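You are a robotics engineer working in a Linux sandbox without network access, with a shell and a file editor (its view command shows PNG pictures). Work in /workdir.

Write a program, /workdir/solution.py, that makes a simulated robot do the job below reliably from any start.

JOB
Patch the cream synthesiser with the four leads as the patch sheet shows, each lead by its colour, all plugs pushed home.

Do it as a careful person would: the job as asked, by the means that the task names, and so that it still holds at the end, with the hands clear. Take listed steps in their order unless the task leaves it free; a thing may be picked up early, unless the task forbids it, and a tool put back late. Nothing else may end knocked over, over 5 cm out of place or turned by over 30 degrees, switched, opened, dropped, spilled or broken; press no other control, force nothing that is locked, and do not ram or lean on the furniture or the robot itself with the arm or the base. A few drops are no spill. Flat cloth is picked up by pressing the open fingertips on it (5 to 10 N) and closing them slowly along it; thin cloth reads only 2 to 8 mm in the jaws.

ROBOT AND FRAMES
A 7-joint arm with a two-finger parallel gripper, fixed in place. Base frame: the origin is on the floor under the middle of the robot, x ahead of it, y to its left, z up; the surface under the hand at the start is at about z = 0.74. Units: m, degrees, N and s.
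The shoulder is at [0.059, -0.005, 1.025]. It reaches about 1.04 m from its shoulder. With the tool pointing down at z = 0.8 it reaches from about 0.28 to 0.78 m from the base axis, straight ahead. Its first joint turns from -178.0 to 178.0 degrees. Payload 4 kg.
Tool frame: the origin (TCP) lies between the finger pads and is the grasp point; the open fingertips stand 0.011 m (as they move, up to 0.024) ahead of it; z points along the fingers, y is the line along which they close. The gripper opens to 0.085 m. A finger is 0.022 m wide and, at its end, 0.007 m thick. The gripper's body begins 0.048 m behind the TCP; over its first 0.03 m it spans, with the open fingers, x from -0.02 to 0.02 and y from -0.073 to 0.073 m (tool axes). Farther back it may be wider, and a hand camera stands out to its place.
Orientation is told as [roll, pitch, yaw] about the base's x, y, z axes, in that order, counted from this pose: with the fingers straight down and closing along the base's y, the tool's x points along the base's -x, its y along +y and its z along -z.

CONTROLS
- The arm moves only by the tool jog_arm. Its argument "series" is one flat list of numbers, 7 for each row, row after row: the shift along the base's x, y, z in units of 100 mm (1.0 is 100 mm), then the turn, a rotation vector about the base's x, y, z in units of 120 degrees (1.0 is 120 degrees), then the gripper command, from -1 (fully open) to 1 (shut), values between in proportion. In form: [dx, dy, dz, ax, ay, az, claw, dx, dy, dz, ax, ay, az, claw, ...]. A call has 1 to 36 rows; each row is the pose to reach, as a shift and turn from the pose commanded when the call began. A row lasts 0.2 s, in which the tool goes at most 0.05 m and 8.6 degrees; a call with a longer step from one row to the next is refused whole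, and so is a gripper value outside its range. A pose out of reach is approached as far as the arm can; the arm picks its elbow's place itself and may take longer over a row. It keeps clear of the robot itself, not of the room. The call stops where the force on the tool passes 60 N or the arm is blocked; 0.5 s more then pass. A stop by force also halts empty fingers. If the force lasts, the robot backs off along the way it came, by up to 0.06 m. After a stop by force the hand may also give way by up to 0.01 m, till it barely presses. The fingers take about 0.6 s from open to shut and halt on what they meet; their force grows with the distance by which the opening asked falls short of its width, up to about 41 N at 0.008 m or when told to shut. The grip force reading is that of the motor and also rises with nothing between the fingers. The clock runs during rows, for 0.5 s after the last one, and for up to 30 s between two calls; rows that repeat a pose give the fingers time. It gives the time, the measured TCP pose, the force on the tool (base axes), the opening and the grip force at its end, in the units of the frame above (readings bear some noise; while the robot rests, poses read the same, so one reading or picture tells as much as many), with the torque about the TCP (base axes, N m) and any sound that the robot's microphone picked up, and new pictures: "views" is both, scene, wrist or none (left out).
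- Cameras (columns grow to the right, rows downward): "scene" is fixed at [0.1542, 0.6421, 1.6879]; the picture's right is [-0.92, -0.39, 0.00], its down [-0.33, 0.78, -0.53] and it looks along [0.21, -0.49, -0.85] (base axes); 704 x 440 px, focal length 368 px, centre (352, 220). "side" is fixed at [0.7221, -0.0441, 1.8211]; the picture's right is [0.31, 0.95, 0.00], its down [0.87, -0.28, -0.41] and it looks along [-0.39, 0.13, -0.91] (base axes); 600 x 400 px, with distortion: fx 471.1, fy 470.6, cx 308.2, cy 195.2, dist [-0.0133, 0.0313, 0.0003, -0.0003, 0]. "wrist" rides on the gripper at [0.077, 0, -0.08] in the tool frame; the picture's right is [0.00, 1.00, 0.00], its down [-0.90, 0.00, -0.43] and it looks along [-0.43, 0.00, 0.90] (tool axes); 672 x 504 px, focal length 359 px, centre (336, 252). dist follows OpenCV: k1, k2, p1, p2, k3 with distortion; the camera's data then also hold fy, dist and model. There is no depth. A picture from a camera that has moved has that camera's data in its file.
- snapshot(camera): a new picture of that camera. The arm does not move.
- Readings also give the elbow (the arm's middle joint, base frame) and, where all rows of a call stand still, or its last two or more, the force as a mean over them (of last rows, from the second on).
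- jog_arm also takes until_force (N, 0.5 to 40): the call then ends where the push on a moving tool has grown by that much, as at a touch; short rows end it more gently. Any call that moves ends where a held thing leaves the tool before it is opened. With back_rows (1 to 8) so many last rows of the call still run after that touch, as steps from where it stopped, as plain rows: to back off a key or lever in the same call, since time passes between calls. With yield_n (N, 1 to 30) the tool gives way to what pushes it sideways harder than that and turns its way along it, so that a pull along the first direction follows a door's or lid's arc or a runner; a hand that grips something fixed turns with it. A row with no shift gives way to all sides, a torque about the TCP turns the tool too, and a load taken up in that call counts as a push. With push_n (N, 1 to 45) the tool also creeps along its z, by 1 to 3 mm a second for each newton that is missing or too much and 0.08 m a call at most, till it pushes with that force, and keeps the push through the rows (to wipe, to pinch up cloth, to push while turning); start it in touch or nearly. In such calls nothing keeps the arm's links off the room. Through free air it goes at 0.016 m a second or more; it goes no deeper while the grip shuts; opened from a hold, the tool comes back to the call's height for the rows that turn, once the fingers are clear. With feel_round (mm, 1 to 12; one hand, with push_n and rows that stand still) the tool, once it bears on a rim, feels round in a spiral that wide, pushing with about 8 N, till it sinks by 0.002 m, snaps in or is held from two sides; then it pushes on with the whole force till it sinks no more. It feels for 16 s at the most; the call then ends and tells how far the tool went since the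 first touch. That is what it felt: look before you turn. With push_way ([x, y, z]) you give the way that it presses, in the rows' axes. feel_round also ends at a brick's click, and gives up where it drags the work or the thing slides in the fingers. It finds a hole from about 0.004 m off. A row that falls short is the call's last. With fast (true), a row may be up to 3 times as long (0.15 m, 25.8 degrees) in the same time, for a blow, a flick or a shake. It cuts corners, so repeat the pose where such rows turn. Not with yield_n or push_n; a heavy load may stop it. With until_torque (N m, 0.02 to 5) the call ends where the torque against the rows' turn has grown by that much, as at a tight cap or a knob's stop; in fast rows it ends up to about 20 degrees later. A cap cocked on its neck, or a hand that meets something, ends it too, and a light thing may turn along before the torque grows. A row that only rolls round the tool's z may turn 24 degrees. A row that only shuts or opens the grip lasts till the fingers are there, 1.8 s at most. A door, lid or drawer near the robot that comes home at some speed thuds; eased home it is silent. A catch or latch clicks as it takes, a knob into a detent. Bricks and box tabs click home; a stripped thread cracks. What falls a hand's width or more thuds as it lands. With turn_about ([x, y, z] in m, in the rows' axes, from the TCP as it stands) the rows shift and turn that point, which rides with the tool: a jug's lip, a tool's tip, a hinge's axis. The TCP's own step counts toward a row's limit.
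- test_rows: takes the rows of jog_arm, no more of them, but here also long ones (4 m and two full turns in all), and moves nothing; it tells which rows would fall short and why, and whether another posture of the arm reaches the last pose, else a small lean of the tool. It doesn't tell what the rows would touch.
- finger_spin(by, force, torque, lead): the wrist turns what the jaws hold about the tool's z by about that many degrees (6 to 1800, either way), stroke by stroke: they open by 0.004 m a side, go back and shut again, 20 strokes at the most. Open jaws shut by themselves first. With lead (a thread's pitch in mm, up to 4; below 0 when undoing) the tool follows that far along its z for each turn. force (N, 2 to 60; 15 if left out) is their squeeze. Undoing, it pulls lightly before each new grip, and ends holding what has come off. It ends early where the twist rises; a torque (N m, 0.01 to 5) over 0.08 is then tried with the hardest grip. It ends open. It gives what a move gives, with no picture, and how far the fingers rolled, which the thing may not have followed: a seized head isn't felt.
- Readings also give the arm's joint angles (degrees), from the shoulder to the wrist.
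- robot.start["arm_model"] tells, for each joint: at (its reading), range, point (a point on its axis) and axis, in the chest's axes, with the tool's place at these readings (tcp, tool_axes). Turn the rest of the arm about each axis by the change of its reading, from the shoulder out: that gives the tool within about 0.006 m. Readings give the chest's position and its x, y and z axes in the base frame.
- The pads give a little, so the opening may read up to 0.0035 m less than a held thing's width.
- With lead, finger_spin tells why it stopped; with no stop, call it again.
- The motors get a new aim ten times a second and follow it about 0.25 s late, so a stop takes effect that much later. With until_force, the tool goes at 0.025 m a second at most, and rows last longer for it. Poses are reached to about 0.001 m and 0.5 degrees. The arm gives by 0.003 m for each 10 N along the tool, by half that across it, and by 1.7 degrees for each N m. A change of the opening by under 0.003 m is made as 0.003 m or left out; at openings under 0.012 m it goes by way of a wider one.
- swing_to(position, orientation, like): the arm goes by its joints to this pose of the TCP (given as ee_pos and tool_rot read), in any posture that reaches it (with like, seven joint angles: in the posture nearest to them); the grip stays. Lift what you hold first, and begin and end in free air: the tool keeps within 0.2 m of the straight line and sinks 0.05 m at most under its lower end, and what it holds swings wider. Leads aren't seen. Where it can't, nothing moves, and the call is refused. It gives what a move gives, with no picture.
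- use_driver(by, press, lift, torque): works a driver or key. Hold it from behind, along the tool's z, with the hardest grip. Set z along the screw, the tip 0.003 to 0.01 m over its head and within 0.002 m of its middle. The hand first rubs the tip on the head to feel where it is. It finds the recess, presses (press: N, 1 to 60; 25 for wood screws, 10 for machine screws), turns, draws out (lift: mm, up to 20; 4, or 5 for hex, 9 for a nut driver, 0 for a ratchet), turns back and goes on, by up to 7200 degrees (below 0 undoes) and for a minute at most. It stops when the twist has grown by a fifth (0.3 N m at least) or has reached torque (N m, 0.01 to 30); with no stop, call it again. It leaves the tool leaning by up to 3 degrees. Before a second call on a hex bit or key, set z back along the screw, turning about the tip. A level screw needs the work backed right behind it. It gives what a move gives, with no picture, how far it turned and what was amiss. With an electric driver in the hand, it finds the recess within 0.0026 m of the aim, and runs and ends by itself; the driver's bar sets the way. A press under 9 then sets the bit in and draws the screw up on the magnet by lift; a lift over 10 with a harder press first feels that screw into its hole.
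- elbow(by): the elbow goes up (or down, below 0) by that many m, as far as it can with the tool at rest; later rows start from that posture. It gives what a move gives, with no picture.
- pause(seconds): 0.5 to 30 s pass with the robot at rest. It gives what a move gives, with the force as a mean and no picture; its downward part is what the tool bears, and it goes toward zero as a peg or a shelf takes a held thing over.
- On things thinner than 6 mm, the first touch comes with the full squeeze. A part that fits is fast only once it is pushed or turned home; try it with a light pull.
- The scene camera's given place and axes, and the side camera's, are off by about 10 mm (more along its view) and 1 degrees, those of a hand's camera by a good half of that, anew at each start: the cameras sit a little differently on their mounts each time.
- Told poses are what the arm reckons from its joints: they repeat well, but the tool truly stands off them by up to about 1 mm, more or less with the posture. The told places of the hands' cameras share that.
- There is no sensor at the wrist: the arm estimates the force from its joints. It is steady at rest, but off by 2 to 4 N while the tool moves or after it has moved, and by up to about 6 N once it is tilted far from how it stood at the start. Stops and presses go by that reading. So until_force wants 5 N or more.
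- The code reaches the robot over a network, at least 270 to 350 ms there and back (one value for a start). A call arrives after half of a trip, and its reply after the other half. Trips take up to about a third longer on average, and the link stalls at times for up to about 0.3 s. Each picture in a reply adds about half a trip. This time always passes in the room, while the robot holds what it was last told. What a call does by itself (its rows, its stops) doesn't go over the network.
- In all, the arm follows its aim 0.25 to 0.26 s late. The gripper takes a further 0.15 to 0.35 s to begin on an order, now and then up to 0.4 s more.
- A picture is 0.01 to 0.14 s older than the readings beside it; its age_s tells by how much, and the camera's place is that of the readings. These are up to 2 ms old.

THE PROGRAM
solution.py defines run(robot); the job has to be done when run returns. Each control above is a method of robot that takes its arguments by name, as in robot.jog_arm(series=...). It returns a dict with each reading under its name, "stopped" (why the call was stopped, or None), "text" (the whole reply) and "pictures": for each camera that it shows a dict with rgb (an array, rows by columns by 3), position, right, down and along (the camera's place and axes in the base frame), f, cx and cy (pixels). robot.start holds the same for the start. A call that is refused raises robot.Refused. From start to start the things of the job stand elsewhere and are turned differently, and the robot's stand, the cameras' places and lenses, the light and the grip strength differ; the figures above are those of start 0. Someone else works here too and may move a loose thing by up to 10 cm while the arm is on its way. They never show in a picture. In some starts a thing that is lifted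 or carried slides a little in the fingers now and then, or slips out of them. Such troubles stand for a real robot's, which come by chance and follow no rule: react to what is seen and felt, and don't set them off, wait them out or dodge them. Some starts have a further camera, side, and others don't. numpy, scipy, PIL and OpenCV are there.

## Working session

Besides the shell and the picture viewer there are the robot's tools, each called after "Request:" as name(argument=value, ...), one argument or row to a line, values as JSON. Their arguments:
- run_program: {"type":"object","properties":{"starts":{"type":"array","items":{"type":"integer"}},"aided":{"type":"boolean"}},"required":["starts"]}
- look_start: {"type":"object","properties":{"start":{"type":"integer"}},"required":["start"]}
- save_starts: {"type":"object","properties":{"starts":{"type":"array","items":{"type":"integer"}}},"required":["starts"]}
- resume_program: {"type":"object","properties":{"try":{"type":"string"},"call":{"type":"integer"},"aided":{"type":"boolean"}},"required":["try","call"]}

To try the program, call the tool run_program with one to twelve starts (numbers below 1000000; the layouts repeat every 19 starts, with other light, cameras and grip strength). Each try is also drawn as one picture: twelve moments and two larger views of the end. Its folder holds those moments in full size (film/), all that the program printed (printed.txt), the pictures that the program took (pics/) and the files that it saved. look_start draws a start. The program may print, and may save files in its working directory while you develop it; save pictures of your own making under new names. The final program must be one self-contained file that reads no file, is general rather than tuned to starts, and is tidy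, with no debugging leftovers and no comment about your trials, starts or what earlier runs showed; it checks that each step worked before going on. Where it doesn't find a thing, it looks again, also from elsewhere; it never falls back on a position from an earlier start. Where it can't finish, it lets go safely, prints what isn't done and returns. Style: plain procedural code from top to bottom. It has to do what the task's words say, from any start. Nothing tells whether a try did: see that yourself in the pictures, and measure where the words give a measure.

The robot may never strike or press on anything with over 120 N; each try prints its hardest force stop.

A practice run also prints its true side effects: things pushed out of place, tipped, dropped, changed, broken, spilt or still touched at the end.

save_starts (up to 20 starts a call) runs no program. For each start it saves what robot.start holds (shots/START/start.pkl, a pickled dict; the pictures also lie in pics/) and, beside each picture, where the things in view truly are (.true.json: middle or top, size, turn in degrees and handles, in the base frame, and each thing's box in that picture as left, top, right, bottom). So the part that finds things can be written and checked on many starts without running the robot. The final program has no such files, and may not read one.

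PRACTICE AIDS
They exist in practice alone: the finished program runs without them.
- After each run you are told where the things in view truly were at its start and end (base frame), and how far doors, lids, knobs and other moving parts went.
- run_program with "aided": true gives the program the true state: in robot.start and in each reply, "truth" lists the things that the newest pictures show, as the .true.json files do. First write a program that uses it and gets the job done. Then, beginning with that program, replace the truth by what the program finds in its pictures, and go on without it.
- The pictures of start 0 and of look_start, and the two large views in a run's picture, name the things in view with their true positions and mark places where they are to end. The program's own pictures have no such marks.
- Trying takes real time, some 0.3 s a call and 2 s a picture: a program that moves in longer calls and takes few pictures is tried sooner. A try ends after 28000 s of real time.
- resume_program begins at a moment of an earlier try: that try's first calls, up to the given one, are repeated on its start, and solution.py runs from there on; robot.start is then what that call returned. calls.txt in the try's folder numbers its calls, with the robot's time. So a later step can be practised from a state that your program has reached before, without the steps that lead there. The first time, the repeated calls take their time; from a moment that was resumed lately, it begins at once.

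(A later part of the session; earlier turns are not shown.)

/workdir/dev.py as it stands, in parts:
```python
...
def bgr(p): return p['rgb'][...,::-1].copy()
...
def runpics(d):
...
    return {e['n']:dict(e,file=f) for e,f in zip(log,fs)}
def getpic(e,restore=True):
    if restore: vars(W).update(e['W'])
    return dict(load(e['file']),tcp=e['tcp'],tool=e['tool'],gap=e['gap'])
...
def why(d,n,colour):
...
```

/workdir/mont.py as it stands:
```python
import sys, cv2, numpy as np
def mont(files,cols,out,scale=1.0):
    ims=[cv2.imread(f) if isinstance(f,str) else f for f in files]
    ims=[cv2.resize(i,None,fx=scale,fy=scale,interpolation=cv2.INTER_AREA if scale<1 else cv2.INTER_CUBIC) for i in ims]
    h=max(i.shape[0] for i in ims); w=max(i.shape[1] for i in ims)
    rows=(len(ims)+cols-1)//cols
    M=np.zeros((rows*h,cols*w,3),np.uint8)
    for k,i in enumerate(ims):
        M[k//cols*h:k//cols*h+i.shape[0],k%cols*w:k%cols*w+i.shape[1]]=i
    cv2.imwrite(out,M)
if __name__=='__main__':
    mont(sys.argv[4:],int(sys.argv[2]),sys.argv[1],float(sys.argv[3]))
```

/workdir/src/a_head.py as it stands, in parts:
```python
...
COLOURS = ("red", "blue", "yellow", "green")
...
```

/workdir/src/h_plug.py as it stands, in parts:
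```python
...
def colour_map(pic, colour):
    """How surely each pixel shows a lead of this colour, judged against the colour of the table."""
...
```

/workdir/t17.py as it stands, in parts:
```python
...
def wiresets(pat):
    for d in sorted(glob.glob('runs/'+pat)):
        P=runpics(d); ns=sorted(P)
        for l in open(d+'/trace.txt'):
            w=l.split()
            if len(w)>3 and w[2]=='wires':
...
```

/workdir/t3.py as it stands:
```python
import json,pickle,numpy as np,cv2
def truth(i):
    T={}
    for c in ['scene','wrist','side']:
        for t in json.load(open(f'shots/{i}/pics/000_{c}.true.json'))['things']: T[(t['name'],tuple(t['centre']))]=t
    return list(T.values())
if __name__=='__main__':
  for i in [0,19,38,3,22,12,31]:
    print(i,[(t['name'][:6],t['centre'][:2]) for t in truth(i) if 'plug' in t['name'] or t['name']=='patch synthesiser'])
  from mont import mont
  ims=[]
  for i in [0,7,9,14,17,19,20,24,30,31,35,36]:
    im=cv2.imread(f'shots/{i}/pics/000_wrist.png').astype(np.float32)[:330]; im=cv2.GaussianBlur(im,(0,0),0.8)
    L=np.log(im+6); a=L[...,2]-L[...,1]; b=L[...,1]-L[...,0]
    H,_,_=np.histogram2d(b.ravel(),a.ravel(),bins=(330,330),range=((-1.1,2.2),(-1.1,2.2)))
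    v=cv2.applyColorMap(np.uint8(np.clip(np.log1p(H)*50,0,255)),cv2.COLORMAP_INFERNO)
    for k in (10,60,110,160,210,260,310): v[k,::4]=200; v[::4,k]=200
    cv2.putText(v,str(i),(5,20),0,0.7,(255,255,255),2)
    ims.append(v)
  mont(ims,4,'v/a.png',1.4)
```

```bash
cd /workdir; cat src/k_act.py src/l_main.py src/z_debug.py; cat dev.py ed.py mkres.py tr.sh sp.py g1.py
```

```text
# ---------------------------------------------------------------- handling a plug

def holding():
    return W.gap > 0.003


def held_tip():
    return W.p + W.R @ W.hold.tip


def carry(q):
    """Take the held plug to a posture. Tells whether it got there."""
    return holding() and travel(q, W.hold) and holding()


def approach(p):
    """Go the last bit of the way to a grip gently. Tells whether nothing was in the way."""
    for force in (7, 10):
        glide(p, step=0.002, until_force=force)
        if np.linalg.norm(W.p - p) < 0.002:
            return True
    return False


def pick(plan):
    """Grip the planned plug, if it still lies there, and lift it. Tells whether it is held."""
    update_room(W.loose)
    set_fingers(plan.grip.opening)
    if not travel(plan.q):
        trace('NOWAY')
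        return False
    pic = snapshot()
    plug = refine_plug(plan.plug.pics + [pic], plan.plug)
    still_there = plug_score([pic], plug.colour, plug.tip[None], plug.axis[None], 1.6)[0]
    trace('again', still_there, plug.quality, plug.middle - plan.plug.middle)
    if still_there < 0.5:
        return False
    p, R = (k[0] for k in grip_poses([plan.grip], plug.tip, plug.axis))
    glide(p + 0.012 * UP, R)
    if approach(p):
        W.hold = hold_of(plan.grip, plug.colour)
        set_fingers(0.0)
    else:
        trace('BLOCKED', W.p - p, W.force, pic=True)
    trace('gripped', W.gap, W.force)
    jog(HOVER * UP)
    update_room([other for other in W.loose if other is not plan.plug], plug.colour)
    if W.opening == 0 and holding():
        return True
    W.failed_grips.append((p, R))
    return False


def lay_down():
    """Lower the held plug to what lies under it, and let go."""
    W.last_seen[W.hold.colour] = W.p * [1, 1, 0] + support(W.p) * UP
    if holding():
        lowest = min(held_tip()[2], W.p[2] + (finger_points(W.gap) @ W.R[2]).min())
        if not touch_down(max(lowest - support(W.p) - 0.012, 0.001), force=8, step=0.005):
            touch_down(0.016)
        jog(0.0015 * UP)
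    set_fingers(OPENING + 0.002)
    jog(HOVER * UP, step=0.015)
    expect_wires(W.hold.colour)


def move_plug(plan):
    if pick(plan):
        trace('lifted', W.gap, pic=True)
        trace('carried', carry(plan.there))
        lay_down()


def refind_socket(pic, socket):
    """The socket's place as this picture shows it, or None if the holes aren't where they were."""
    holes = find_holes(pic, 0.002, 0.003)
    trace('holes', len(holes), socket in holes)
    if not holes:
        return None
    offsets = np.array([on_level(pic, pixel, W.synth[2] + NUT) - NUT * UP - socket_point(s) for s, pixel in holes.items()])
    weights = np.array([1 / (0.03 + np.linalg.norm(socket_point(s) - socket_point(socket))) for s in holes])
    agreed = np.linalg.norm(offsets[:, None] - offsets, axis=2) < 0.001
    weights *= agreed[np.argmax(agreed @ weights)]
    trace('offset', np.average(offsets, 0, weights**2), (weights > 0).sum())
    return socket_point(socket) + np.average(offsets, 0, weights**2)


def carry_over(socket):
    return any(carry(q) for _, q in rate_pluggings(W.hold, socket, W.q)[:4])


def see_hold():
    """Measure anew how the plug sits in the hand. Gives the picture, or None if no plug is seen there."""
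    pic = snapshot()
    hold = measure_hold(pic, W.hold) if holding() else None
    if hold is None:
        return None
    if W.hold.quality and np.linalg.norm(hold.tip - W.hold.tip) < 0.002 and hold.axis @ W.hold.axis > 0.998:
        hold = plug_at(hold.colour, (hold.middle + W.hold.middle) / 2, unit(hold.axis + W.hold.axis), hold.quality)
    W.hold = hold
    return pic


def tip_to(place, **options):
    return glide(place - W.R @ W.hold.tip, **options)


def aim(socket):
    """Bring the held plug upright over its socket, looking after each move. Gives the socket's place, or None."""
    for _ in range(6):
        pic = see_hold()
        target = None if pic is None else refind_socket(pic, socket)
        if target is None:
            return None
        lean = Rotation.align_vectors([-UP], [W.R @ W.hold.axis])[0]
        R, off = lean.as_matrix() @ W.R, held_tip() - target
        trace('aim', off, np.degrees(lean.magnitude()))
        if lean.magnitude() > np.radians(6):
            if not carry_over(socket):
                return None
        elif np.hypot(*off[:2]) > 0.0015 or off[2] > 0.02 or lean.magnitude() > np.radians(2):
            glide(target + 0.016 * UP - R @ W.hold.tip, R)
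        else:
            return target
    return None


def enter(target):
    """Lower the plug gently, at the target and then just beside it. Tells whether its pin went into the socket."""
    behind = unit(-W.R[:, 2] * [1, 1, 0])
    for back, side in ((0, 0), (0.0018, 0), (-0.0018, 0), (0, 0.0018), (0, -0.0018)):
        tip_to(target + back * behind + side * np.cross(UP, behind) + 0.005 * UP)
        for force in (7, 10):
            touch_down(held_tip()[2] - target[2] + 0.014, force=force)
            trace('entered', held_tip() - target, W.force)
            if held_tip()[2] < target[2] - 0.007:
                return holding()
        trace('MISS', pic=True)
        jog(0.005 * UP)
    return False


def push_home(target):
    """Push the held plug down its socket in small steps, then ease off. Tells whether it snapped home."""
    home, rest, stiffest = target[2] - PIN - 0.001, W.force[2], 0.0
    W.snapped = False
    jog(min(home + 0.005 - held_tip()[2], 0) * UP, step=0.004, hold=2)
    steps = []
    for _ in range(12):
        left, force = held_tip()[2] - home, W.force[2] - rest
        steps.append((round(left * 1000, 1), round(force)))
        stiffest = max(stiffest, force) if left > 0.007 else stiffest
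        if W.snapped or left < -0.003 or force > 42 or (left < 0.007 and force > max(stiffest, 12) + 10):
            break
        jog(-0.003 * UP, hold=2)
    if W.snapped:
        jog(-0.002 * UP, hold=2)
    trace('pushed', W.snapped, steps, held_tip() - target, W.force)
    jog(np.clip((W.force[2] - rest) / ARM_STIFFNESS, 0, 0.018) * UP, step=0.005)
    return W.snapped


def sweep(target, way, stroke):
    """With the held plug's pin, push a lead that lies by the socket along the panel, as far as there is room."""
    tips = target + np.c_[np.r_[-0.014:stroke:0.002]] * way
    p = tips - W.R @ W.hold.tip
    free = widen(W.room.fingers, 0.01)[cell(tips)] < W.synth[2] + 0.005
    free &= hand_room(p, np.tile(W.R, (len(p), 1, 1)), W.gap) > 0.003
    p = p[np.cumprod(free) > 0]
    trace('sweep', way, len(p))
    if len(p):
        glide(p[0] + 0.012 * UP)
        glide(p[0], step=0.004)
        glide(p[-1], step=0.005, until_force=7)
        trace('swept', W.force, pic=True)
        jog(0.012 * UP)


def seat(socket):
    """Push the held plug home; while a lead lies under its barrel, pull it out and sweep that lead away.

    Tells whether the plug ends in the socket. W.snapped tells whether it is home.
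    """
    W.snapped, misses, first = False, 0, np.arctan2(W.R[1, 1], W.R[0, 1])
    for attempt in range(8):
        target = aim(socket)
        if target is None or misses == 2:
            return False
        if not enter(target):
            misses += 1
        elif push_home(target) or attempt == 7:
            return True
        else:
            trace('TRAPPED', pic=True)
            tip_to(target + 0.016 * UP, step=0.005)
            if not see_hold():
                return False
            sweep(target, heading(first + 2.4 * attempt), 0.035 + 0.004 * attempt)
        tip_to(target + 0.016 * UP)
    return False


def let_go_of(socket):
    """Open the fingers round a plug that stands in its socket, and draw them off it."""
    W.seated[socket], W.proud[socket] = W.hold.colour, 0.0 if W.snapped else 0.005
    set_fingers(OPENING + 0.002)
    jog(-0.04 * W.R[:, 2], step=0.012)
    expect_wires(W.hold.colour)


def plug_in(plan):
    """Take the planned plug to its socket and push it home, or else lay it back."""
    if not pick(plan):
        return
    if see_hold() and W.gap < 0.016 and carry_over(plan.socket) and seat(plan.socket):
        let_go_of(plan.socket)
        for other in W.loose:
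            if other.colour == plan.plug.colour and other is not plan.plug:
                away = (other.middle - socket_point(plan.socket)) * [1, 1, 0]
                W.last_seen[other.colour] = other.middle - unit(away) * max(0, np.linalg.norm(away) - 0.32)
    else:
        trace('GIVEUP', W.gap, pic=True)
        carry(plan.q)
        lay_down()


def push_again(socket):
    """Grip a plug that stands in its socket but isn't home, and push it home."""
    hold, target = hold_of(grip(55), W.seated.pop(socket)), socket_point(socket)
    update_room()
    W.seated[socket] = hold.colour
    set_fingers(OPENING + 0.002)
    for _, q in rate_pluggings(hold, socket, W.q)[:4]:
        R = forward(q[None])[1][0]
        p = target + (W.proud[socket] - PIN) * UP - R @ hold.tip
        back, reached = inverse(p[None] - 0.04 * R[:, 2], R[None], q[None], ease=False)
        if reached[0] and travel(back[0]) and approach(p):
            set_fingers(0.0)
            if 0.011 < W.gap < 0.016:
                W.hold = hold
                del W.seated[socket]
                update_room(carried=hold.colour)
                tip_to(target + 0.016 * UP, step=0.005)
                return let_go_of(socket) if seat(socket) else lay_down()
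            set_fingers(OPENING + 0.002)
            jog(-0.04 * W.R[:, 2], step=0.012)


# ---------------------------------------------------------------- the job

def begin(robot):
    W.robot, W.snapped, W.opening = robot, False, OPENING
    W.table, W.mount, W.synth, W.sheet = 0.74, np.zeros(6), None, None
    W.seated, W.proud, W.last_seen, W.loose, W.hold, W.failed_grips = {}, {}, {}, [], None, []
    W.wires = {colour: np.zeros(MAP.shape[:2], np.float32) for colour in COLOURS}
    W.cables = {colour: np.zeros(MAP.shape[:2], np.uint8) for colour in COLOURS}
    W.clutter = np.where(MAP[..., 0] > 0.62, 0.28, 0.08)
    read_arm(robot.start)
    note(robot.start)
    update_room()
    glide(np.r_[W.p[:2], max(W.p[2], 1.1)])


def get_to_know_the_table():
    """Find the synthesiser, read the sheet and map the table. Gives what went wrong, or None."""
    whole = locate_synth()
    if whole is None:
        return "the synthesiser wasn't found"
    W.wood = wood_colour(whole)
    if not find_patch():
        return "the patch sheet couldn't be read"
    map_table(whole)
    update_room()
    feel_panel()
    if not measure_synth():
        return "the synthesiser's sockets couldn't be measured"
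    map_table(whole)
    map_cables([whole])
    for colour in COLOURS:
        spots = [on_level(whole, pixel, W.table) for pixel in thick_spots(whole, colour)]
        spots = [spot for spot in spots if W.bare[cell(spot)]][:2]
        if spots:
            W.last_seen[colour] = np.mean([s for s in spots if np.linalg.norm(s - spots[0]) < 0.1], 0)
    trace('known', W.synth, W.mount, W.patch, W.last_seen)
    return None


def patch_lead(colour):
    """Work on a lead till both its plugs are in, or nothing more can be done for it now."""
    for _ in range(6):
        if not free_sockets(colour):
            return
        plugs = survey(colour)
        trace('survey', colour, [(p.middle, p.axis.round(2), round(p.quality, 2)) for p in plugs], [lies_under(c) for c in COLOURS])
        plan = plan_next(plugs)
        if plan is None:
            trace('NOPLAN')
            return
        trace('plan', plan.cost, plan.grip.kind, plan.grip.opening, plan.socket, np.degrees(plan.q).round())
        if plan.socket:
            plug_in(plan)
        else:
            move_plug(plan)
        if W.seated:
            look_over()


def run(robot):
    begin(robot)
    trouble = get_to_know_the_table()
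    if trouble:
        print("Not done:", trouble)
        return
    order = sorted(COLOURS, key=lambda c: abs(synth_uv(W.last_seen[c])[0]) if c in W.last_seen else 1.0)
    for _ in range(2):
        for colour in order:
            patch_lead(colour)
    for socket in [socket for socket in W.seated if W.proud[socket]]:
        push_again(socket)
        look_over()
    inspect()
    overview()
    print(len(W.seated), [s for s in W.proud if W.proud[s]])


# DEBUG
import pickle, traceback, os
np.set_printoptions(suppress=True, precision=4, linewidth=250)
LOG = []
class Spy:
    def __init__(s, robot):
        s.r = robot; s.start = robot.start; s.Refused = robot.Refused; s.n = 0; s.t = 0; s.truth = None
    def __getattr__(s, name):
        def call(**k):
            try: r = getattr(s.r, name)(**k)
            except s.Refused as e:
                trace('REFUSED', name, e); raise
            s.n += 1; s.t = r.get('time_s', s.t)
            if r.get('truth') and r.get('pictures'): s.truth = r['truth']
            if name == 'snapshot': LOG.append(dict(n=s.n, tcp=W.p, tool=W.R, gap=W.gap, q=W.q, truth=r.get('truth'), W=state()))
            if any('reach' in x for x in r): trace('SHORT', name, [x for x in r if 'reach' in x])
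            if 'heard' in r['text'] or (r.get('stopped') and 'until_force' not in k): trace('TEXT', r.get('stopped'), r['text'].partition('heard')[2][:80])
            return r
        return call
def state():
    import copy
    return copy.deepcopy({k: v for k, v in vars(W).items() if k in ('table', 'mount', 'synth', 'sheet', 'seated', 'wood', 'patch', 'last_seen', 'hold', 'proud')})
def dump(name):
    pickle.dump({k: v for k, v in vars(W).items() if k not in ('robot', 'room')}, open(name, 'wb'))
def trace(tag, *a, pic=False):
    if pic: W.robot.snapshot(camera='wrist')
    with open('trace.txt', 'a') as f: print(W.robot.n, round(W.robot.t), tag, *[round(x, 4) if isinstance(x, float) else x for x in a], file=f)
    if tag == 'survey':
        import gzip
        d = {k: v for k, v in vars(W).items() if k not in ('robot', 'room')}
        d['loose'] = [SimpleNamespace(**{k: v for k, v in vars(p).items() if k != 'pics'}) for p in W.loose]
        pickle.dump(d, gzip.open('W%03d.pkl.gz' % W.robot.n, 'wb', 1))
_run = run
def run(robot):
    try: _run(Spy(robot))
    except Exception:
        trace('CRASH', traceback.format_exc()); print('CRASH')
    pickle.dump(LOG, open('log.pkl', 'wb'))
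import glob, json, pickle, time, sys, os
for _f in sorted(glob.glob('/workdir/src/[a-y]_*.py')): exec(compile(open(_f).read(),_f,'exec'))
from mont import mont
from t3 import truth
def load(f):
    c={k:(np.array(v) if isinstance(v,list) else v) for k,v in json.load(open(f[:-4]+'.json')).items()}
    c['rgb']=cv2.imread(f)[...,::-1].copy(); return c
def true_synth(i):
    T=truth(i%19)+truth(i%19+19); s=[t for t in T if t['name']=='patch synthesiser'][0]
    return np.r_[s['centre'][:2],0.798,np.radians(s['yaw'])]
np.set_printoptions(suppress=True,precision=4,linewidth=200)
W.table=0.74; W.mount=np.zeros(6)
def logs(pat='runs/008_*'):
    return {int(d.split('start')[1]):pickle.load(open(d+'/log.pkl','rb')) for d in sorted(glob.glob(pat))}
def bgr(p): return p['rgb'][...,::-1].copy()
def setup(log):
    W.table=0.74; W.mount=np.zeros(6); W.seated={}
    W.synth=search_synth(log[0][1])[1]; pics=[e[1] for e in log if e[0]=='cal']
    return calibrate(pics),pics
def setup2(i,log):
    read_arm(pickle.load(open(f'shots/{i}/start.pkl','rb')))
    for e in log:
        p,R=forward(e[2][None])[:2]; e[1].update(tcp=p[0],tool=R[0],gap=0.085 if e[0] in('over','sheet','cal') else 0.024)
    setup(log); W.wood=wood_colour(log[0][1])
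def draw(pic,plugs,im=None):
    im=bgr(pic) if im is None else im
    for p in plugs:
        a=project(pic,p.tip-np.array([0,0.03,0.062,0.074])[:,None]*p.axis)
        for k in a: cv2.circle(im,tuple(int(j) for j in np.rint(k*8)),14,(255,0,255) if p.flat else (0,255,255),-1,cv2.LINE_AA,3)
    return im
def runpics(d):
    log=pickle.load(open(d+'/log.pkl','rb')); fs=sorted(glob.glob(d+'/pics/*_wrist.png'))[-len(log):]
    return {e['n']:dict(e,file=f) for e,f in zip(log,fs)}
def getpic(e,restore=True):
    if restore: vars(W).update(e['W'])
    return dict(load(e['file']),tcp=e['tcp'],tool=e['tool'],gap=e['gap'])
def showpics(d,ns,cols=3,scale=0.7,crop=None):
    P=runpics(d); ims=[]
    for n in ns:
        n=max(k for k in P if k<=n); im=cv2.imread(P[n]['file'])
        if crop: im=im[crop[0]:crop[1],crop[2]:crop[3]].copy()
        cv2.putText(im,str(n),(5,22),0,0.8,(255,0,255),2); ims.append(im)
    mont(ims,cols,'/workdir/v/a.png',scale)
VERB=False
def trace(*a,**k):
    if VERB: print(*a)
def tplug(e,near,colour=''):
    return min([t for t in e['truth'] if colour+' patch plug' in t['name']],key=lambda t:np.linalg.norm(np.array(t['centre'])-near))
def draw_strokes(pic,tip,axis,crop=(170,470,280,396),z=4):
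    im=cv2.resize((255*(bgr(pic)[crop[0]:crop[1],crop[2]:crop[3]]/255.)**0.7).astype(np.uint8),None,fx=z,fy=z,interpolation=cv2.INTER_CUBIC)
    side=unit(np.cross(axis,camera_pose(pic)[0]-tip)); toward=np.cross(side,axis)
    way,r,a=STROKES[:3,:,None]
    for u in project(pic,tip-way*axis+r*(np.cos(a)*toward+np.sin(a)*side)):
        cv2.circle(im,tuple(int(k) for k in np.rint(((u-[crop[2],crop[0]]+0.5)*z-0.5)*8)),14,(0,255,255),-1,cv2.LINE_AA,3)
    return im
def loadW(d,n):
    import gzip
    W.failed_grips=[]; vars(W).update(pickle.load(gzip.open('/workdir/runs/%s/W%03d.pkl.gz'%(d,n))))
def why(d,n,colour):
    loadW(d,n); print('==',d,n,colour,W.synth)
    for plug in [p for p in W.loose if p.colour==colour]:
        update_room([o for o in W.loose if o is not plug],colour)
        g=rate_grips(PLUGGING_GRIPS,plug); m=rate_grips(MOVING_GRIPS,plug); r=resting_places(plug)
        print(np.round(synth_uv(plug.middle),3),plug.axis.round(2),'plugging',[(round(float(c),2),x.kind[0],x.kind[2]) for c,x,_ in g[:3]],'moving',[(round(float(c),2),x.kind) for c,x,_ in m[:2]],'places',len(r))
    for s in free_sockets(colour):
        for t in (46,55):
            o=rate_pluggings(hold_of(grip(t),colour),s,W.q); print(' ',s,t,len(o),[(round(float(c),2),np.degrees(q).round().astype(int).tolist()) for c,q in o[:1]])
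def sub(f,a,b,n=1):
    f='/workdir/src/'+f; s=open(f).read(); assert s.count(a)>=1,(f,a); open(f,'w').write(s.replace(a,b) if n==0 else s.replace(a,b,n))
def cut(f,a,b,new):
    f='/workdir/src/'+f; s=open(f).read(); i=s.index(a); j=s.index(b,i) if b else len(s); open(f,'w').write(s[:i]+new+s[j:])
# python3 mkres.py code.py TRY:CALL ...  -> solution.py that restores W and runs code.py's go()
import sys,glob,gzip,pickle,base64,re,os
states={}
for a in sys.argv[2:]:
    d,n=a.split(':'); n=int(n); d='runs/'+d
    f=max((f for f in glob.glob(d+'/W*.pkl.gz') if int(re.findall(r'W(\d+)',f)[0])<=n),key=lambda f:int(re.findall(r'W(\d+)',f)[0]))
    S=pickle.load(gzip.open(f)); log=pickle.load(open(d+'/log.pkl','rb'))
    S.update([e for e in log if e['n']<=n][-1]['W'])
    t=[float(l.split()[1]) for l in open(d+'/calls.txt') if l.split()[0]==str(n)][0]
    states[t]=base64.b64encode(gzip.compress(pickle.dumps(S))).decode()
os.system('sh build.sh')
open('solution.py','a').write('\nSTATES=%r\n'%states+open(sys.argv[1]).read()+'''
def _run(robot):
    import gzip,base64
    S=pickle.loads(gzip.decompress(base64.b64decode(STATES[min(STATES,key=lambda t:abs(t-robot.start['time_s']))])))
    W.failed_grips=[]; W.wires={c:np.zeros(MAP.shape[:2],np.float32) for c in COLOURS}
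    vars(W).update(S); W.robot=robot; note(robot.start); W.opening=0.0 if W.gap<0.018 else OPENING; update_room()
    go()
''')
sed -e 's/np.float64//g; s/array//g; s/  */ /g; s/\[ /[/g; s/ \]/]/g; s/(\[/[/g; s/\])/]/g; s/((\([-0-9.]*\)), \([-0-9]*\)),*/\1:\2/g; s/(\([-0-9.]*\))/\1/g' runs/$1/trace.txt | grep -Ev "${2:-zzzz}" | cut -c1-${3:-170}
exec(open('/workdir/dev.py').read())
ns=[int(k) for k in sys.argv[2].split(',')]
showpics(glob.glob('/workdir/runs/'+sys.argv[1])[0],ns,int(sys.argv[3]) if len(sys.argv)>3 else 3,float(sys.argv[4]) if len(sys.argv)>4 else 0.7)
def go():
    socket=min(SOCKETS,key=lambda s:np.linalg.norm((socket_point(s)-held_tip())[:2]))
    tip_to(socket_point(socket)+0.016*UP,step=0.005)
    if seat(socket): let_go_of(socket)
    look_over()
```

```bash
cd /workdir; ls runs | tail -30; ls runs/016_start5 | head -40; sh tr.sh 016_start16 'hold|holes|offset|again|aim|entered|gripped|lifted|carried True|TEXT None|known|stops so far|swept' 200
```

```text
007_start36
007_start5
007_start7
007_start8
007_start9
008_start1
008_start16
008_start17
008_start31
008_start38
008_start5
008_start7
008_start8
009_start0
009_start17
009_start5
009_start7
010_start0
011_start0
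011_start1
011_start2
011_start5
012_start0
013_start1
014_start2
015_start5
016_start0
016_start16
016_start5
016_start8
W027.pkl.gz
W059.pkl.gz
W095.pkl.gz
W127.pkl.gz
W150.pkl.gz
W174.pkl.gz
W185.pkl.gz
W196.pkl.gz
W208.pkl.gz
W231.pkl.gz
W264.pkl.gz
W289.pkl.gz
W322.pkl.gz
W365.pkl.gz
W398.pkl.gz
W429.pkl.gz
W460.pkl.gz
W491.pkl.gz
W515.pkl.gz
W526.pkl.gz
W537.pkl.gz
W548.pkl.gz
W559.pkl.gz
W570.pkl.gz
W588.pkl.gz
W619.pkl.gz
calls.txt
film
film.png
log.pkl
pics
printed.txt
solution.py
trace.txt
27 61 survey blue [([0.3611, -0.071 , 0.7474], [-1. , 0.04, 0.01], 0.89), ([0.3596, -0.1112, 0.7472], [-1. , 0.05, -0.], 0.89)] [0, 2, 0, 2]
27 61 plan 2.5539 (46, False, -10, 0.046) 0.024 (3, 0) [-0. 56. 22. 83. -11. 91. -152.]
47 102 pushed True [11.5:12 6.8:11 4.6:12 1.6:10] [0.0005 0.0021 -0.0304] [-4.2 0.3 22.4]
57 125 refit [11, 9, 7] 0.0003 [-0.0001 0.0003 0. -0.0007]
57 125 wires 3 [0, 0.076, 0, 0]
62 135 survey blue [([0.3704, -0.1052, 0.7473], [-0.9 , -0.43, -0.01], 0.88)] [0, 0, 0, 2]
62 135 plan 2.6921 (46, False, -10, 0.046) 0.024 (1, 1) [1. 53. 9. 86. 9. 85. -147.]
72 160 TEXT the arm was blocked; the commanded pose is now the measured one 
73 162 TEXT the arm was blocked; the commanded pose is now the measured one 
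83 175 MISS
88 181 MISS
93 187 MISS
98 194 MISS
103 200 MISS
116 216 MISS
121 223 MISS
126 230 MISS
131 237 MISS
136 244 MISS
140 246 GIVEUP 0.014
154 289 refit [6, 4, 4] 0.001 [0.0079 0.0056 0. 0.0253]
154 289 refit [11, 10, 6] 0.0004 [0.0026 0.0901 0. 0.0257]
154 289 wires 3 [0, 0.1, 0, 0]
159 300 survey blue [([0.4764, -0.0559, 0.748], [-0.07, -1. , -0.05], 0.78)] [0, 0, 0, 2]
159 300 plan 2.4886 (0, False, 0, 0.046) 0.024 None [-12. 32. -2. 109. -2. 39. -82.]
183 342 REFUSED swing_to it found no way there; nothing moved
185 347 refit [11, 9] 0.0004 [0.0002 -0. 0. -0.0004]
185 347 wires 2 [0, 0.24, 0, 0]
189 355 survey blue [([0.4362, -0.0959, 0.7482], [-0.01, -1. , 0.06], 0.81)] [0, 0, 0, 2]
189 355 plan 1.6271 (50, False, 0, 0.046) 0.024 (1, 1) [19. 48. -7. 113. -122. -67. 16.]
209 398 MISS
219 415 pushed True [13.2:13 12.7:17 9.6:15 6.4:16 3.6:15 1.5:20] [0.0009 0.0003 -0.0294] [-2.9 -3.4 24.]
231 447 refit [8, 9] 0.0004 [0.0002 0. 0. -0.0001]
231 447 wires 2 [0, 0.224, 0, 0]
235 456 survey red [([0.387 , 0.5235, 0.7474], [-0.92, -0.39, 0.01], 0.91), ([0.4023, 0.4863, 0.7473], [-0.93, -0.38, -0.], 0.91)] [0, 0, 0, 2]
235 456 plan 3.5505 (0, True, 0, 0.046) 0.024 None [56. 54. -4. 63. 3. 64. -37.]
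253 494 refit [10, 9] 0.0003 [0.0003 0.0003 0. -0.0005]
253 494 wires 2 [0, 0.224, 0, 0]
257 502 survey red [([0.3869, 0.4715, 0.748], [-0.94, -0.35, -0.], 0.91), ([0.3386, 0.6008, 0.7474], [-0.98, 0.2 , 0.], 0.89)] [0, 0, 0, 2]
257 502 plan 2.6935 (46, False, -10, 0.046) 0.024 (0, 0) [44. 79. -9. 24. -34. 96. 127.]
277 542 pushed True [9.1:4 6.4:6 3.3:6] [-0.0002 0.0013 -0.0293] [-3. 0.5 10.6]
285 564 refit [9, 9] 0.0004 [0.0005 -0.0004 0. -0.0006]
285 564 wires 2 [0.24, 0.176, 0, 0]
289 572 survey red [([0.4103, 0.4814, 0.7473], [-0.94, 0.34, -0.01], 0.89)] [0, 0, 0, 2]
289 572 plan 3.5817 (0, False, 0, 0.046) 0.024 None [51. 51. -7. 70. 7. 60. 101.]
303 603 wires 0 [0.24, 0.176, 0, 0]
307 611 survey red [([0.3331, 0.5017, 0.749], [-0.84, 0.53, -0.08], 0.95)] [0, 0, 0, 2]
307 611 plan 3.1296 (0, False, 0, 0.046) 0.024 None [61. 48. -6. 75. 11. 58. 77.]
321 640 wires 0 [0.24, 0.176, 0, 0]
325 647 survey red [([0.3565, 0.5243, 0.7482], [-0.54, 0.84, -0.], 0.91)] [0, 0, 0, 2]
325 647 plan 2.9742 (0, False, 0, 0.046) 0.024 None [58. 51. -5. 68. 5. 61. 59.]
339 676 wires 0 [0.24, 0.176, 0, 0]
343 683 survey red [([0.355 , 0.5265, 0.7481], [-0.53, 0.85, 0.], 0.89)] [0, 0, 0, 2]
343 683 plan 2.9681 (0, False, 0, 0.046) 0.024 None [58. 51. -5. 68. 5. 61. 58.]
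362 724 refit [9, 9] 0.0004 [0.0003 -0.0006 0. -0.0008]
362 724 wires 2 [0.24, 0.22, 0, 0]
366 731 survey yellow [([0.3757, -0.1456, 0.7474], [-1. , -0.09, 0.01], 0.87), ([0.374 , -0.1805, 0.7474], [-1. , 0. , -0.01], 0.86)] [0, 0, 0, 2]
366 731 plan 1.6644 (55, False, 0, 0.046) 0.024 (3, 2) [1. 65. 26. 72. -1. 99. -152.]
386 778 pushed True [11.3:14 6.8:11 3.3:12 1.5:12] [-0.0002 0.0011 -0.0303] [-2. 0.6 19.5]
392 793 REFUSED swing_to it found no way there; nothing moved
394 797 refit [8, 6] 0.0005 [0.0003 0. 0. 0.0002]
394 797 wires 2 [0.24, 0.212, 0.232, 0]
411 829 survey yellow [([0.4374, -0.0432, 0.7499], [-0.4 , -0.91, -0.14], 0.88)] [0, 0, 0, 2]
411 829 plan 2.596 (15, True, 0, 0.046) 0.024 None [-7. 30. -8. 114. 16. 40. 53.]
430 872 REFUSED swing_to it found no way there; nothing moved
432 878 refit [7, 7] 0.0005 [0.0003 0.0003 0. 0.0001]
432 878 wires 2 [0.24, 0.216, 0.236, 0]
442 894 survey yellow [([0.4352, -0.0888, 0.7491], [-0.3 , -0.94, -0.12], 0.88)] [0, 0, 0, 2]
442 894 plan 1.6672 (55, False, -10, 0.046) 0.024 (2, 0) [21. 51. 9. 95. 31. 71. -136.]
468 945 pushed True [13.1:14 12.3:18 11.7:23 11.3:27 4.5:21 2.0:21] [0.0004 0.0007 -0.03] [-4. 0. 24.7]
476 965 refit [7, 6] 0.0006 [0. -0.0003 0. 0.]
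476 965 wires 2 [0.24, 0.212, 0.24, 0]
481 974 survey green [([0.4495, -0.2545, 0.7473], [-0.96, -0.26, 0.01], 0.91), ([0.4387, -0.2158, 0.7472], [-0.97, -0.26, 0.], 0.9)] [0, 0, 0, 0]
481 974 plan 2.5074 (50, False, 0, 0.046) 0.024 (2, 1) [-7. 66. 16. 59. 11. 99. -148.]
502 1016 pushed True [10.0:10 6.2:10 3.1:8 0.9:11] [-0.0003 0.0008 -0.0302] [-3.1 0.3 23.]
510 1036 refit [6, 4] 0.0007 [0.0002 0.0001 0. 0.0001]
510 1036 wires 2 [0.236, 0.208, 0.24, 0.204]
522 1057 survey green [([0.6036, 0.16 , 0.7722], [0.36, -0.68, -0.64], 0.84)] [0, 0, 0, 0]
522 1057 plan 2.2577 (55, False, -45, 0.046) 0.024 (1, 2) [32. 67. 11. 38. 12. 100. -54.]
523 1062 NOWAY
525 1065 REFUSED swing_to it found no way there; nothing moved
527 1071 refit [6, 5] 0.0005 [-0. -0.0003 0. -0.0001]
527 1071 wires 2 [0.24, 0.216, 0.22, 0.24]
539 1092 survey green [([0.6035, 0.1599, 0.7731], [0.35, -0.66, -0.66], 0.83)] [0, 0, 0, 0]
539 1092 plan 2.9445 (55, False, -45, 0.046) 0.024 (1, 2) [31. 66. 11. 38. 12. 100. -53.]
564 1147 pushed True [12.6:12 11.8:15 8.9:15 6.2:16 2.5:15] [-0.0001 0.0018 -0.0297] [-2.5 -0.4 16.7]
572 1170 refit [5, 5] 0.0004 [0.0004 -0.0005 0. 0.0001]
572 1170 wires 2 [0.24, 0.176, 0.188, 0.176]
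576 1179 survey red [([0.3872, 0.5508, 0.7478], [-0.68, 0.73, -0.02], 0.92)] [0, 0, 0, 0]
576 1179 plan 2.9531 (0, False, 0, 0.046) 0.024 None [60. 57. 2. 56. -0. 68. 74.]
590 1208 wires 0 [0.24, 0.176, 0.188, 0.176]
594 1216 survey red [([0.3741, 0.5206, 0.7477], [-0.75, 0.66, -0.01], 0.9)] [0, 0, 0, 0]
594 1216 plan 3.2332 (0, False, 0, 0.046) 0.024 None [56. 52. -6. 66. 6. 62. 76.]
609 1247 wires 0 [0.24, 0.176, 0.188, 0.176]
613 1255 survey red [([0.3815, 0.5003, 0.7484], [-0.81, 0.59, -0.01], 0.87)] [0, 0, 0, 0]
613 1255 plan 3.2067 (0, False, 0, 0.046) 0.024 None [54. 50. -6. 70. 6. 60. 82.]
637 1304 refit [5, 5] 0.0005 [0.0003 -0.0006 0. -0.0002]
637 1304 wires 2 [0.24, 0.176, 0.188, 0.176]
641 1313 survey red [([0.3717, 0.5396, 0.7477], [-0.7 , 0.71, -0.01], 0.93)] [0, 0, 0, 0]
641 1313 plan 3.1259 (0, False, 0, 0.046) 0.024 None [58. 54. -5. 61. 5. 65. 71.]
660 1353 refit [5, 5] 0.0003 [0.0002 -0.0005 0. -0.0008]
660 1353 wires 2 [0.24, 0.164, 0.184, 0.176]
664 1361 survey red [([0.3837, 0.5524, 0.7483], [-0.64, 0.76, -0.03], 0.91)] [0, 0, 0, 0]
664 1361 plan 2.9063 (0, False, 0, 0.046) 0.024 None [61. 57. 2. 55. -0. 68. 70.]
678 1389 wires 0 [0.24, 0.164, 0.184, 0.176]
682 1396 survey red [([0.3718, 0.5227, 0.748], [-0.74, 0.68, -0.01], 0.9)] [0, 0, 0, 0]
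682 1396 plan 3.2054 (0, False, 0, 0.046) 0.024 None [57. 52. -6. 66. 6. 62. 75.]
696 1425 wires 0 [0.24, 0.164, 0.184, 0.176]
696 1425 inspect 0 None
```

View /workdir/start0/pics/000_scene.png

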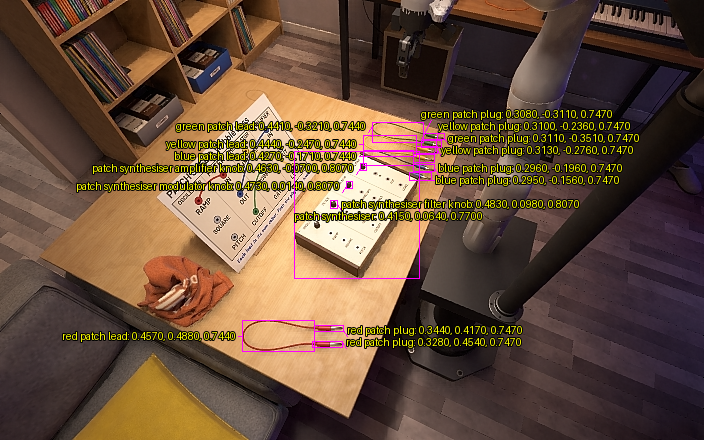

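```bash
cd /workdir; sh tr.sh 016_start8 'hold|holes|offset|again|aim|entered|gripped|lifted|carried True|TEXT None|known|stops so far|swept|refit|wires' 150 | head -50; python3 sp.py 016_start8 75,77 2 0.9; cat t17.py; cat sy.py
```

```text
27 60 survey blue [([0.524 , -0.0135, 0.7477], [-0.92, 0.39, -0.], 0.84), ([0.5081, -0.0501, 0.7479], [-0.92, 0.4 , -0.01], 0.83)] [0, 1, 1, 1]
27 60 plan 3.1472 (0, True, 0, 0.046) 0.024 None [-12. 35. -9. 103. 8. 41. -24.]
45 98 survey blue [([0.436 , -0.0234, 0.7477], [-0.72, 0.7 , -0.05], 0.81), ([0.4759, 0.0185, 0.7468], [-0.77, 0.64, -0.01], 0.77)] [0, 1, 2, 1]
45 98 plan 1.4742 (55, False, 0, 0.046) 0.024 (3, 0) [-31. 64. -22. 71. -5. 94. 150.]
65 142 pushed True [8.3:5 5.3:6 2.1:6] [0.0001 -0.0007 -0.0292] [-3.2 0.3 12.8]
77 168 survey blue [([0.4366, 0.0275, 0.747], [-0.99, 0.15, -0.02], 0.8)] [0, 1, 0, 1]
77 168 NOPLAN
81 178 survey yellow [([0.419 , -0.1187, 0.747], [-0.98, -0.2 , -0.], 0.83), ([0.4162, -0.0748, 0.7471], [-0.97, -0.26, -0.], 0.82)] [0, 1, 0, 1]
81 178 plan 1.8668 (50, False, 0, 0.046) 0.024 (3, 2) [5. 63. 25. 69. -1. 97. -152.]
105 226 pushed True [12.9:18 11.8:21 6.4:15 4.0:16 1.4:18] [0.0001 -0.0003 -0.0295] [-3.3 -4.1 21.8]
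117 251 survey yellow [([0.4133, -0.0329, 0.7471], [-0.79, -0.62, -0.02], 0.82)] [0, 1, 0, 1]
117 251 plan 2.7439 (0, True, 0, 0.046) 0.024 None [-9. 26. -3. 122. 1. 31. 43.]
147 310 survey yellow [([0.4454, -0.0463, 0.7471], [-0.71, -0.7 , -0.02], 0.84)] [0, 1, 0, 1]
147 310 plan 2.4537 (0, True, 0, 0.046) 0.024 None [-15. 30. -10. 116. 7. 34. 46.]
172 363 survey yellow [([0.4471, -0.0744, 0.7478], [-0.61, -0.79, -0.05], 0.78)] [0, 3, 0, 1]
172 363 plan 2.5847 (0, False, 0, 0.046) 0.024 None [-13. 29. 1. 115. -5. 34. -110.]
203 425 survey yellow [([0.4379, -0.0574, 0.7483], [-0.71, -0.71, -0.06], 0.78)] [0, 1, 0, 1]
203 425 plan 2.5434 (0, False, 0, 0.046) 0.024 None [-10. 28. 1. 118. -6. 32. -118.]
233 486 survey yellow [([0.4456, -0.0772, 0.7468], [-0.59, -0.8 , -0.01], 0.84)] [0, 1, 0, 1]
233 486 plan 2.5505 (0, True, 0, 0.046) 0.024 None [-19. 30. -10. 114. 8. 36. 58.]
261 544 survey red [([0.5054, 0.6127, 0.7471], [-0.85, -0.53, -0.], 0.86), ([0.5267, 0.5788, 0.7471], [-0.85, -0.53, -0.], 0.85)] [0, 1, 0, 1]
261 544 plan 4.0471 (-15, True, 0, 0.046) 0.024 None [55. 63. -4. 43. 12. 60. -29.]
283 592 survey red [([0.388 , 0.5773, 0.7475], [-0.98, 0.2 , -0.02], 0.87), ([0.4267, 0.4605, 0.7468], [-0.96, -0.28, 0.01], 0.68)] [0, 1, 0, 1]
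283 592 plan 3.1058 (0, True, 0, 0.046) 0.024 None [61. 60. -1. 49. 2. 71. -74.]
305 637 survey red [([0.3869, 0.5767, 0.7471], [-0.98, 0.2 , -0.02], 0.88), ([0.4263, 0.4598, 0.7427], [-0.96, -0.28, 0.03], 0.68)] [0, 1, 0, 1]
305 637 plan 3.0949 (0, True, 0, 0.046) 0.024 None [61. 60. -1. 49. 2. 71. -73.]
327 682 survey red [([0.3876, 0.5763, 0.7471], [-0.98, 0.18, -0.02], 0.88), ([0.4256, 0.4592, 0.74], [-0.96, -0.29, 0.03], 0.69)] [0, 1, 0, 1]
327 682 plan 3.1063 (0, True, 0, 0.046) 0.024 None [61. 60. -1. 49. 2. 70. -72.]
349 725 survey red [([0.3865, 0.5773, 0.7471], [-0.98, 0.2 , -0.03], 0.89), ([0.4256, 0.4598, 0.747], [-0.95, -0.3 , 0.02], 0.69)] [0, 1, 0, 1]
349 725 plan 3.0989 (0, True, 0, 0.046) 0.024 None [61. 60. -1. 49. 3. 71. -74.]
371 770 survey red [([0.3863, 0.5769, 0.7474], [-0.98, 0.19, -0.03], 0.88), ([0.4257, 0.4604, 0.7475], [-0.95, -0.32, -0.05], 0.7)] [0, 1, 0, 1]
371 770 plan 3.1166 (0, True, 0, 0.046) 0.024 None [61. 60. -1. 49. 3. 70. -73.]
393 814 survey green [([0.5046, -0.165 , 0.7469], [-1. , -0.07, -0.02], 0.86), ([0.5076, -0.2049, 0.747], [-1. , -0.07, -0.01], 0.85)] [0, 0, 0, 0]
393 814 plan 2.9326 (0, True, 0, 0.046) 0.024 None [-20. 37. 1. 100. -2. 43. 26.]
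415 860 survey green [([0.4823, -0.2199, 0.7468], [-0.85, -0.52, -0.], 0.88), ([0.436 , -0.169 , 0.7468], [-0.87, -0.49, -0.01], 0.84)] [0, 0, 0, 0]
415 860 plan 1.5198 (55, False, 0, 0.046) 0.024 (2, 1) [4. 64. 15. 68. 17. 94. -148.]
438 908 pushed True [12.0:14 8.4:11 4.8:11 2.4:10] [0.0002 0.0005 -0.0294] [0.7 -2.6 18.5]
455 938 survey green [([0.556 , 0.0209, 0.7741], [0.51, -0.55, -0.66], 0.64)] [0, 0, 0, 0]
455 938 plan 2.2218 (55, False, 25, 0.046) 0.024 (1, 2) [31. 30. 36. 118. -45. 20. -27.]
484 992 pushed True [8.9:6 6.6:8 3.3:7] [0.0006 -0.0004 -0.0296] [-1.9 -1.2 11.9]
502 1033 survey blue [([0.6294, 0.2179, 0.805], [0.96, -0.25, -0.1], 0.87)] [0, 0, 0, 0]
502 1033 plan 1.6345 (55, False, 0, 0.046) 0.024 (1, 1) [46. 39. 8. 110. -89. -35. 43.]
529 1084 pushed False [11.9:13 11.5:16 10.3:20 8.6:22 5.1:22 2.5:22 -0.8:21 -7.2:16] [0.0005 -0.0006 -0.0382] [-5. -1.9 20.8]
531 1086 TRAPPED
533 1089 sweep [0.9626 0.271 0.] 25
551 1116 pushed False [13.2:15 12.2:19 11.2:22 10.3:26 8.2:27 4.6:25 4.6:30 4.5:35 4.5:40] [0.0006 -0.0017 -0.0265] [-7.2 -5.3 40.8]
553 1117 TRAPPED
555 1120 sweep [-0.8929 0.4503 0.] 19
575 1149 pushed False [12.9:13 12.5:16 11.6:20 10.6:24 7.6:24 7.6:29 7.5:35 7.5:39 7.5:46] [0.0012 -0.0018 -0.0235] [-11.3 -9.2 45.9]
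577 1150 TRAPPED
exec(open('/workdir/dev.py').read())
def wiresets(pat):
    for d in sorted(glob.glob('runs/'+pat)):
        P=runpics(d); ns=sorted(P)
        for l in open(d+'/trace.txt'):
            w=l.split()
            if len(w)>3 and w[2]=='wires':
                k=max(i for i,n in enumerate(ns) if n<=int(w[0])); yield d,[P[n] for n in ns[k-int(w[3])+1:k+1]]
if __name__=='__main__':
  seen=set()
  for d,es in wiresets(sys.argv[1]):
    key=(d,len(es[-1]['W']['seated']))
    if key in seen: continue
    seen.add(key)
    pics=[getpic(e) for e in es]; W.wires={}; map_wires(pics)
    T={t['name'].split()[0]:t.get('top_z',0) for e in es for t in e['truth'] if 'lead' in t['name']}
    print(d[5:],es[-1]['n'],len(pics),' '.join('%s %d/%d'%(c[0],(W.wires[c].max()-0.798)*1000,(T.get(c,0)-0.798)*1000) for c in COLOURS if anchors(c)), [tuple(np.round(p['position'][:2]-W.synth[:2],2).tolist()) for p in pics] if key[1]==1 else '')
exec(open('/workdir/dev.py').read())
for d in sorted(glob.glob('runs/'+sys.argv[1])):
    P=runpics(d); last=None; out=[]; ln=0
    for n,e in P.items():
        t=[t for t in e['truth'] or [] if t['name']=='patch synthesiser']
        if t:
            c=np.r_[t[0]['centre'][:2],t[0]['yaw']/300]
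            if last is None or np.linalg.norm(c-last)>0.0025: out.append(f"{ln}-{n}: {t[0]['centre'][:2]} {t[0]['yaw']}"); last=c
            ln=n
    print(d,'; '.join(out))
```

View /workdir/v/a.png

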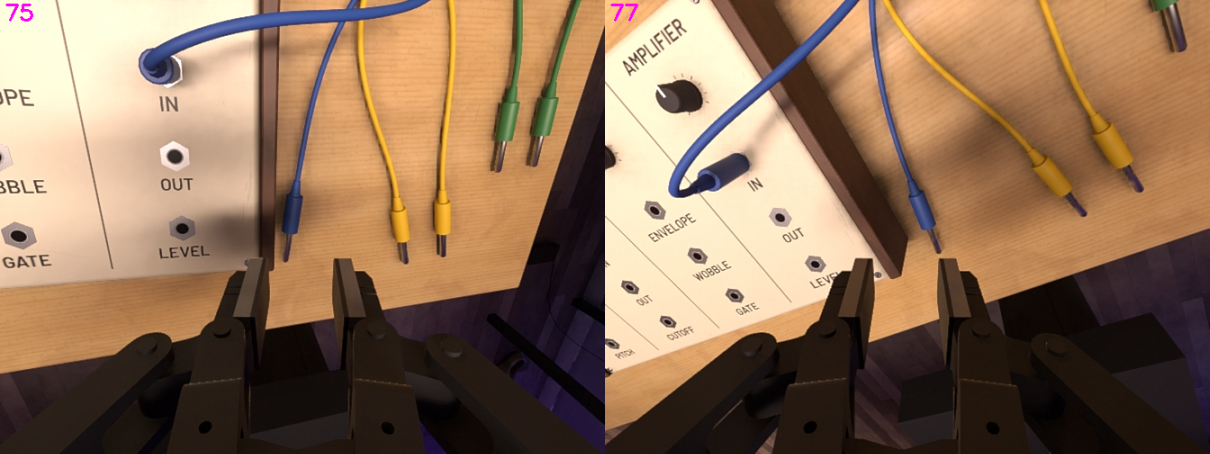

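```bash
cd /workdir; cat > t20.py <<'E'
exec(open('/workdir/dev.py').read())
why('016_start8',77,'blue')
why('016_start8',117,'yellow')
why('016_start8',283,'red')
why('016_start16',325,'red')
for d in sorted(glob.glob('runs/01[16]_*')):
    P=runpics(d); last={}; out=[]
    for n,e in P.items():
        for t in e['truth'] or []:
            if 'lead' in t['name'] or 'plug' in t['name'] or 'knob' in t['name'] or 'centre' not in t: continue
            c=np.array(t['centre'][:2])
            if t['name'] in last and np.linalg.norm(c-last[t['name']])>0.005: out.append((n,t['name'],c-last[t['name']]))
            last[t['name']]=c
    print(d,list(last),out)
E
python3 t20.py
```

```text
== 016_start8 77 blue [ 0.53    0.2306  0.7977 -1.6254]
[ 0.208 -0.082] [-0.99  0.15 -0.02] plugging [] moving [] places 150
  (1, 1) 46 104 [(1.02, [55, 38, -5, 102, 60, 58, 49])]
  (1, 1) 55 122 [(1.06, [47, 51, -5, 65, 32, 87, 46])]
== 016_start8 117 yellow [ 0.53    0.2306  0.7977 -1.6254]
[ 0.269 -0.102] [-0.79 -0.62 -0.02] plugging [] moving [(0.32, (0, True, 0, 0.046)), (0.32, (0, True, 0, 0.046))] places 150
  (2, 0) 46 67 [(0.96, [46, 40, -3, 99, 55, 60, 50])]
  (2, 0) 55 117 [(0.94, [37, 47, -6, 75, 36, 79, 49])]
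== 016_start8 283 red [ 0.53    0.2306  0.7977 -1.6254]
[-0.338 -0.161] [-0.98  0.2  -0.02] plugging [] moving [(0.34, (0, True, 0, 0.046)), (0.34, (0, True, 0, 0.046))] places 150
[-0.224 -0.116] [-0.96 -0.28  0.01] plugging [] moving [(0.62, (-30, False, 0, 0.046)), (0.72, (-30, True, 0, 0.046))] places 150
  (0, 0) 46 86 [(0.71, [62, 41, 7, 95, 58, 45, 65])]
  (0, 0) 55 96 [(0.82, [53, 52, -2, 65, 38, 74, 66])]
  (1, 0) 46 77 [(0.64, [58, 40, 7, 97, 54, 51, 58])]
  (1, 0) 55 112 [(0.74, [50, 49, 4, 71, 31, 75, 61])]
== 016_start16 325 red [ 0.5025  0.2567  0.7982 -1.8396]
[-0.219 -0.212] [-0.54  0.84 -0.  ] plugging [] moving [(0.19, (0, False, 0, 0.046)), (0.19, (0, False, 0, 0.046))] places 150
  (1, 0) 46 26 [(2.21, [11, 59, 0, 54, -35, 94, -50])]
  (1, 0) 55 54 [(1.67, [15, 61, -6, 45, -21, 98, -48])]
runs/011_start0 ['patch synthesiser', 'orange band t-shirt', 'patch sheet'] [(274, 'patch synthesiser', array([-0.065, -0.211]))]
runs/011_start1 ['patch synthesiser', 'patch sheet'] []
runs/011_start2 ['patch synthesiser', 'patch sheet'] []
runs/011_start5 ['patch synthesiser', 'orange band t-shirt'] []
runs/016_start0 ['patch synthesiser', 'orange band t-shirt', 'patch sheet'] []
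runs/016_start16 ['patch synthesiser', 'patch sheet'] [(75, 'patch synthesiser', array([0.003, 0.09 ]))]
runs/016_start5 ['patch synthesiser'] []
runs/016_start8 ['patch synthesiser', 'orange band t-shirt'] []
```

```bash
cd /workdir; python3 t17.py '016_*' 2>&1 | cut -c1-150; python3 sp.py 016_start0 225,227,229 3 0.75; grep wires runs/016_start0/trace.txt | cut -c1-60
```

```text
016_start0 57 3 b 71/68 [(0.0, -0.18), (-0.17, -0.04), (0.0, 0.18)]
016_start0 118 3 b 71/67 
016_start0 151 3 b 75/67 y 179/86 
016_start0 187 3 b 75/67 y 223/219 
016_start0 246 3 r 119/73 b 71/67 y 219/219 
016_start0 324 3 r 103/67 b 71/67 y 219/219 
016_start0 365 3 r 107/67 b 75/67 y 107/96 g 83/70 
016_start0 409 3 r 103/67 b 71/67 y 179/72 g 79/70 
016_start16 57 3 b 76/69 [(0.0, -0.22), (-0.17, -0.04), (0.0, 0.18)]
016_start16 231 2 b 224/59 
016_start16 285 2 r 240/69 b 176/59 
Traceback (most recent call last):
  File "/workdir/t17.py", line 12, in <module>
    key=(d,len(es[-1]['W']['seated']))
               ~~^^^^
IndexError: list index out of range
57 125 wires 3 [0, 0.072, 0, 0]
83 176 wires 3 [0, 0.072, 0, 0]
118 250 wires 3 [0, 0.072, 0, 0]
151 324 wires 3 [0, 0.076, 0.18, 0]
187 396 wires 3 [0, 0.076, 0.224, 0]
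211 446 wires 3 [0, 0.072, 0.224, 0]
246 520 wires 3 [0.12, 0.072, 0.22, 0]
260 553 wires 3 [0.088, 0.072, 0.22, 0]
286 612 wires 3 [0.232, 0.068, 0.22, 0]
324 687 wires 3 [0.104, 0.072, 0.22, 0]
365 774 wires 3 [0.108, 0.076, 0.108, 0.084]
409 860 wires 3 [0.104, 0.072, 0.18, 0.08]
```

```bash
cd /workdir; sed -i 's/if len(w)>3 and w\[2\]==.wires.:/if len(w)>3 and w[2]=="wires" and int(w[3])>=2:/' t17.py; cat > t21.py <<'E'
exec(open('/workdir/t17.py').read().split("if __name__")[0])
sets=[es for d,es in wiresets(sys.argv[1]) if es[-1]['n']==int(sys.argv[2])]
pics=[getpic(e) for e in sets[0]]
ims=[bgr(p) for p in pics]
cols={'red':(0,0,255),'blue':(255,120,0),'yellow':(0,255,255),'green':(0,255,0)}
for p in pics:
    im=(bgr(p)*0.25).astype(np.uint8)
    for c in COLOURS: im[(wire_map(p,c) if 'wire_map' in globals() else colour_map(p,c))>0.25]=cols[c]
    ims.append(im)
mont(ims,len(pics),'/workdir/v/a.png',0.75)
E
python3 t21.py 016_start0 409
```

```text
(no output)
```

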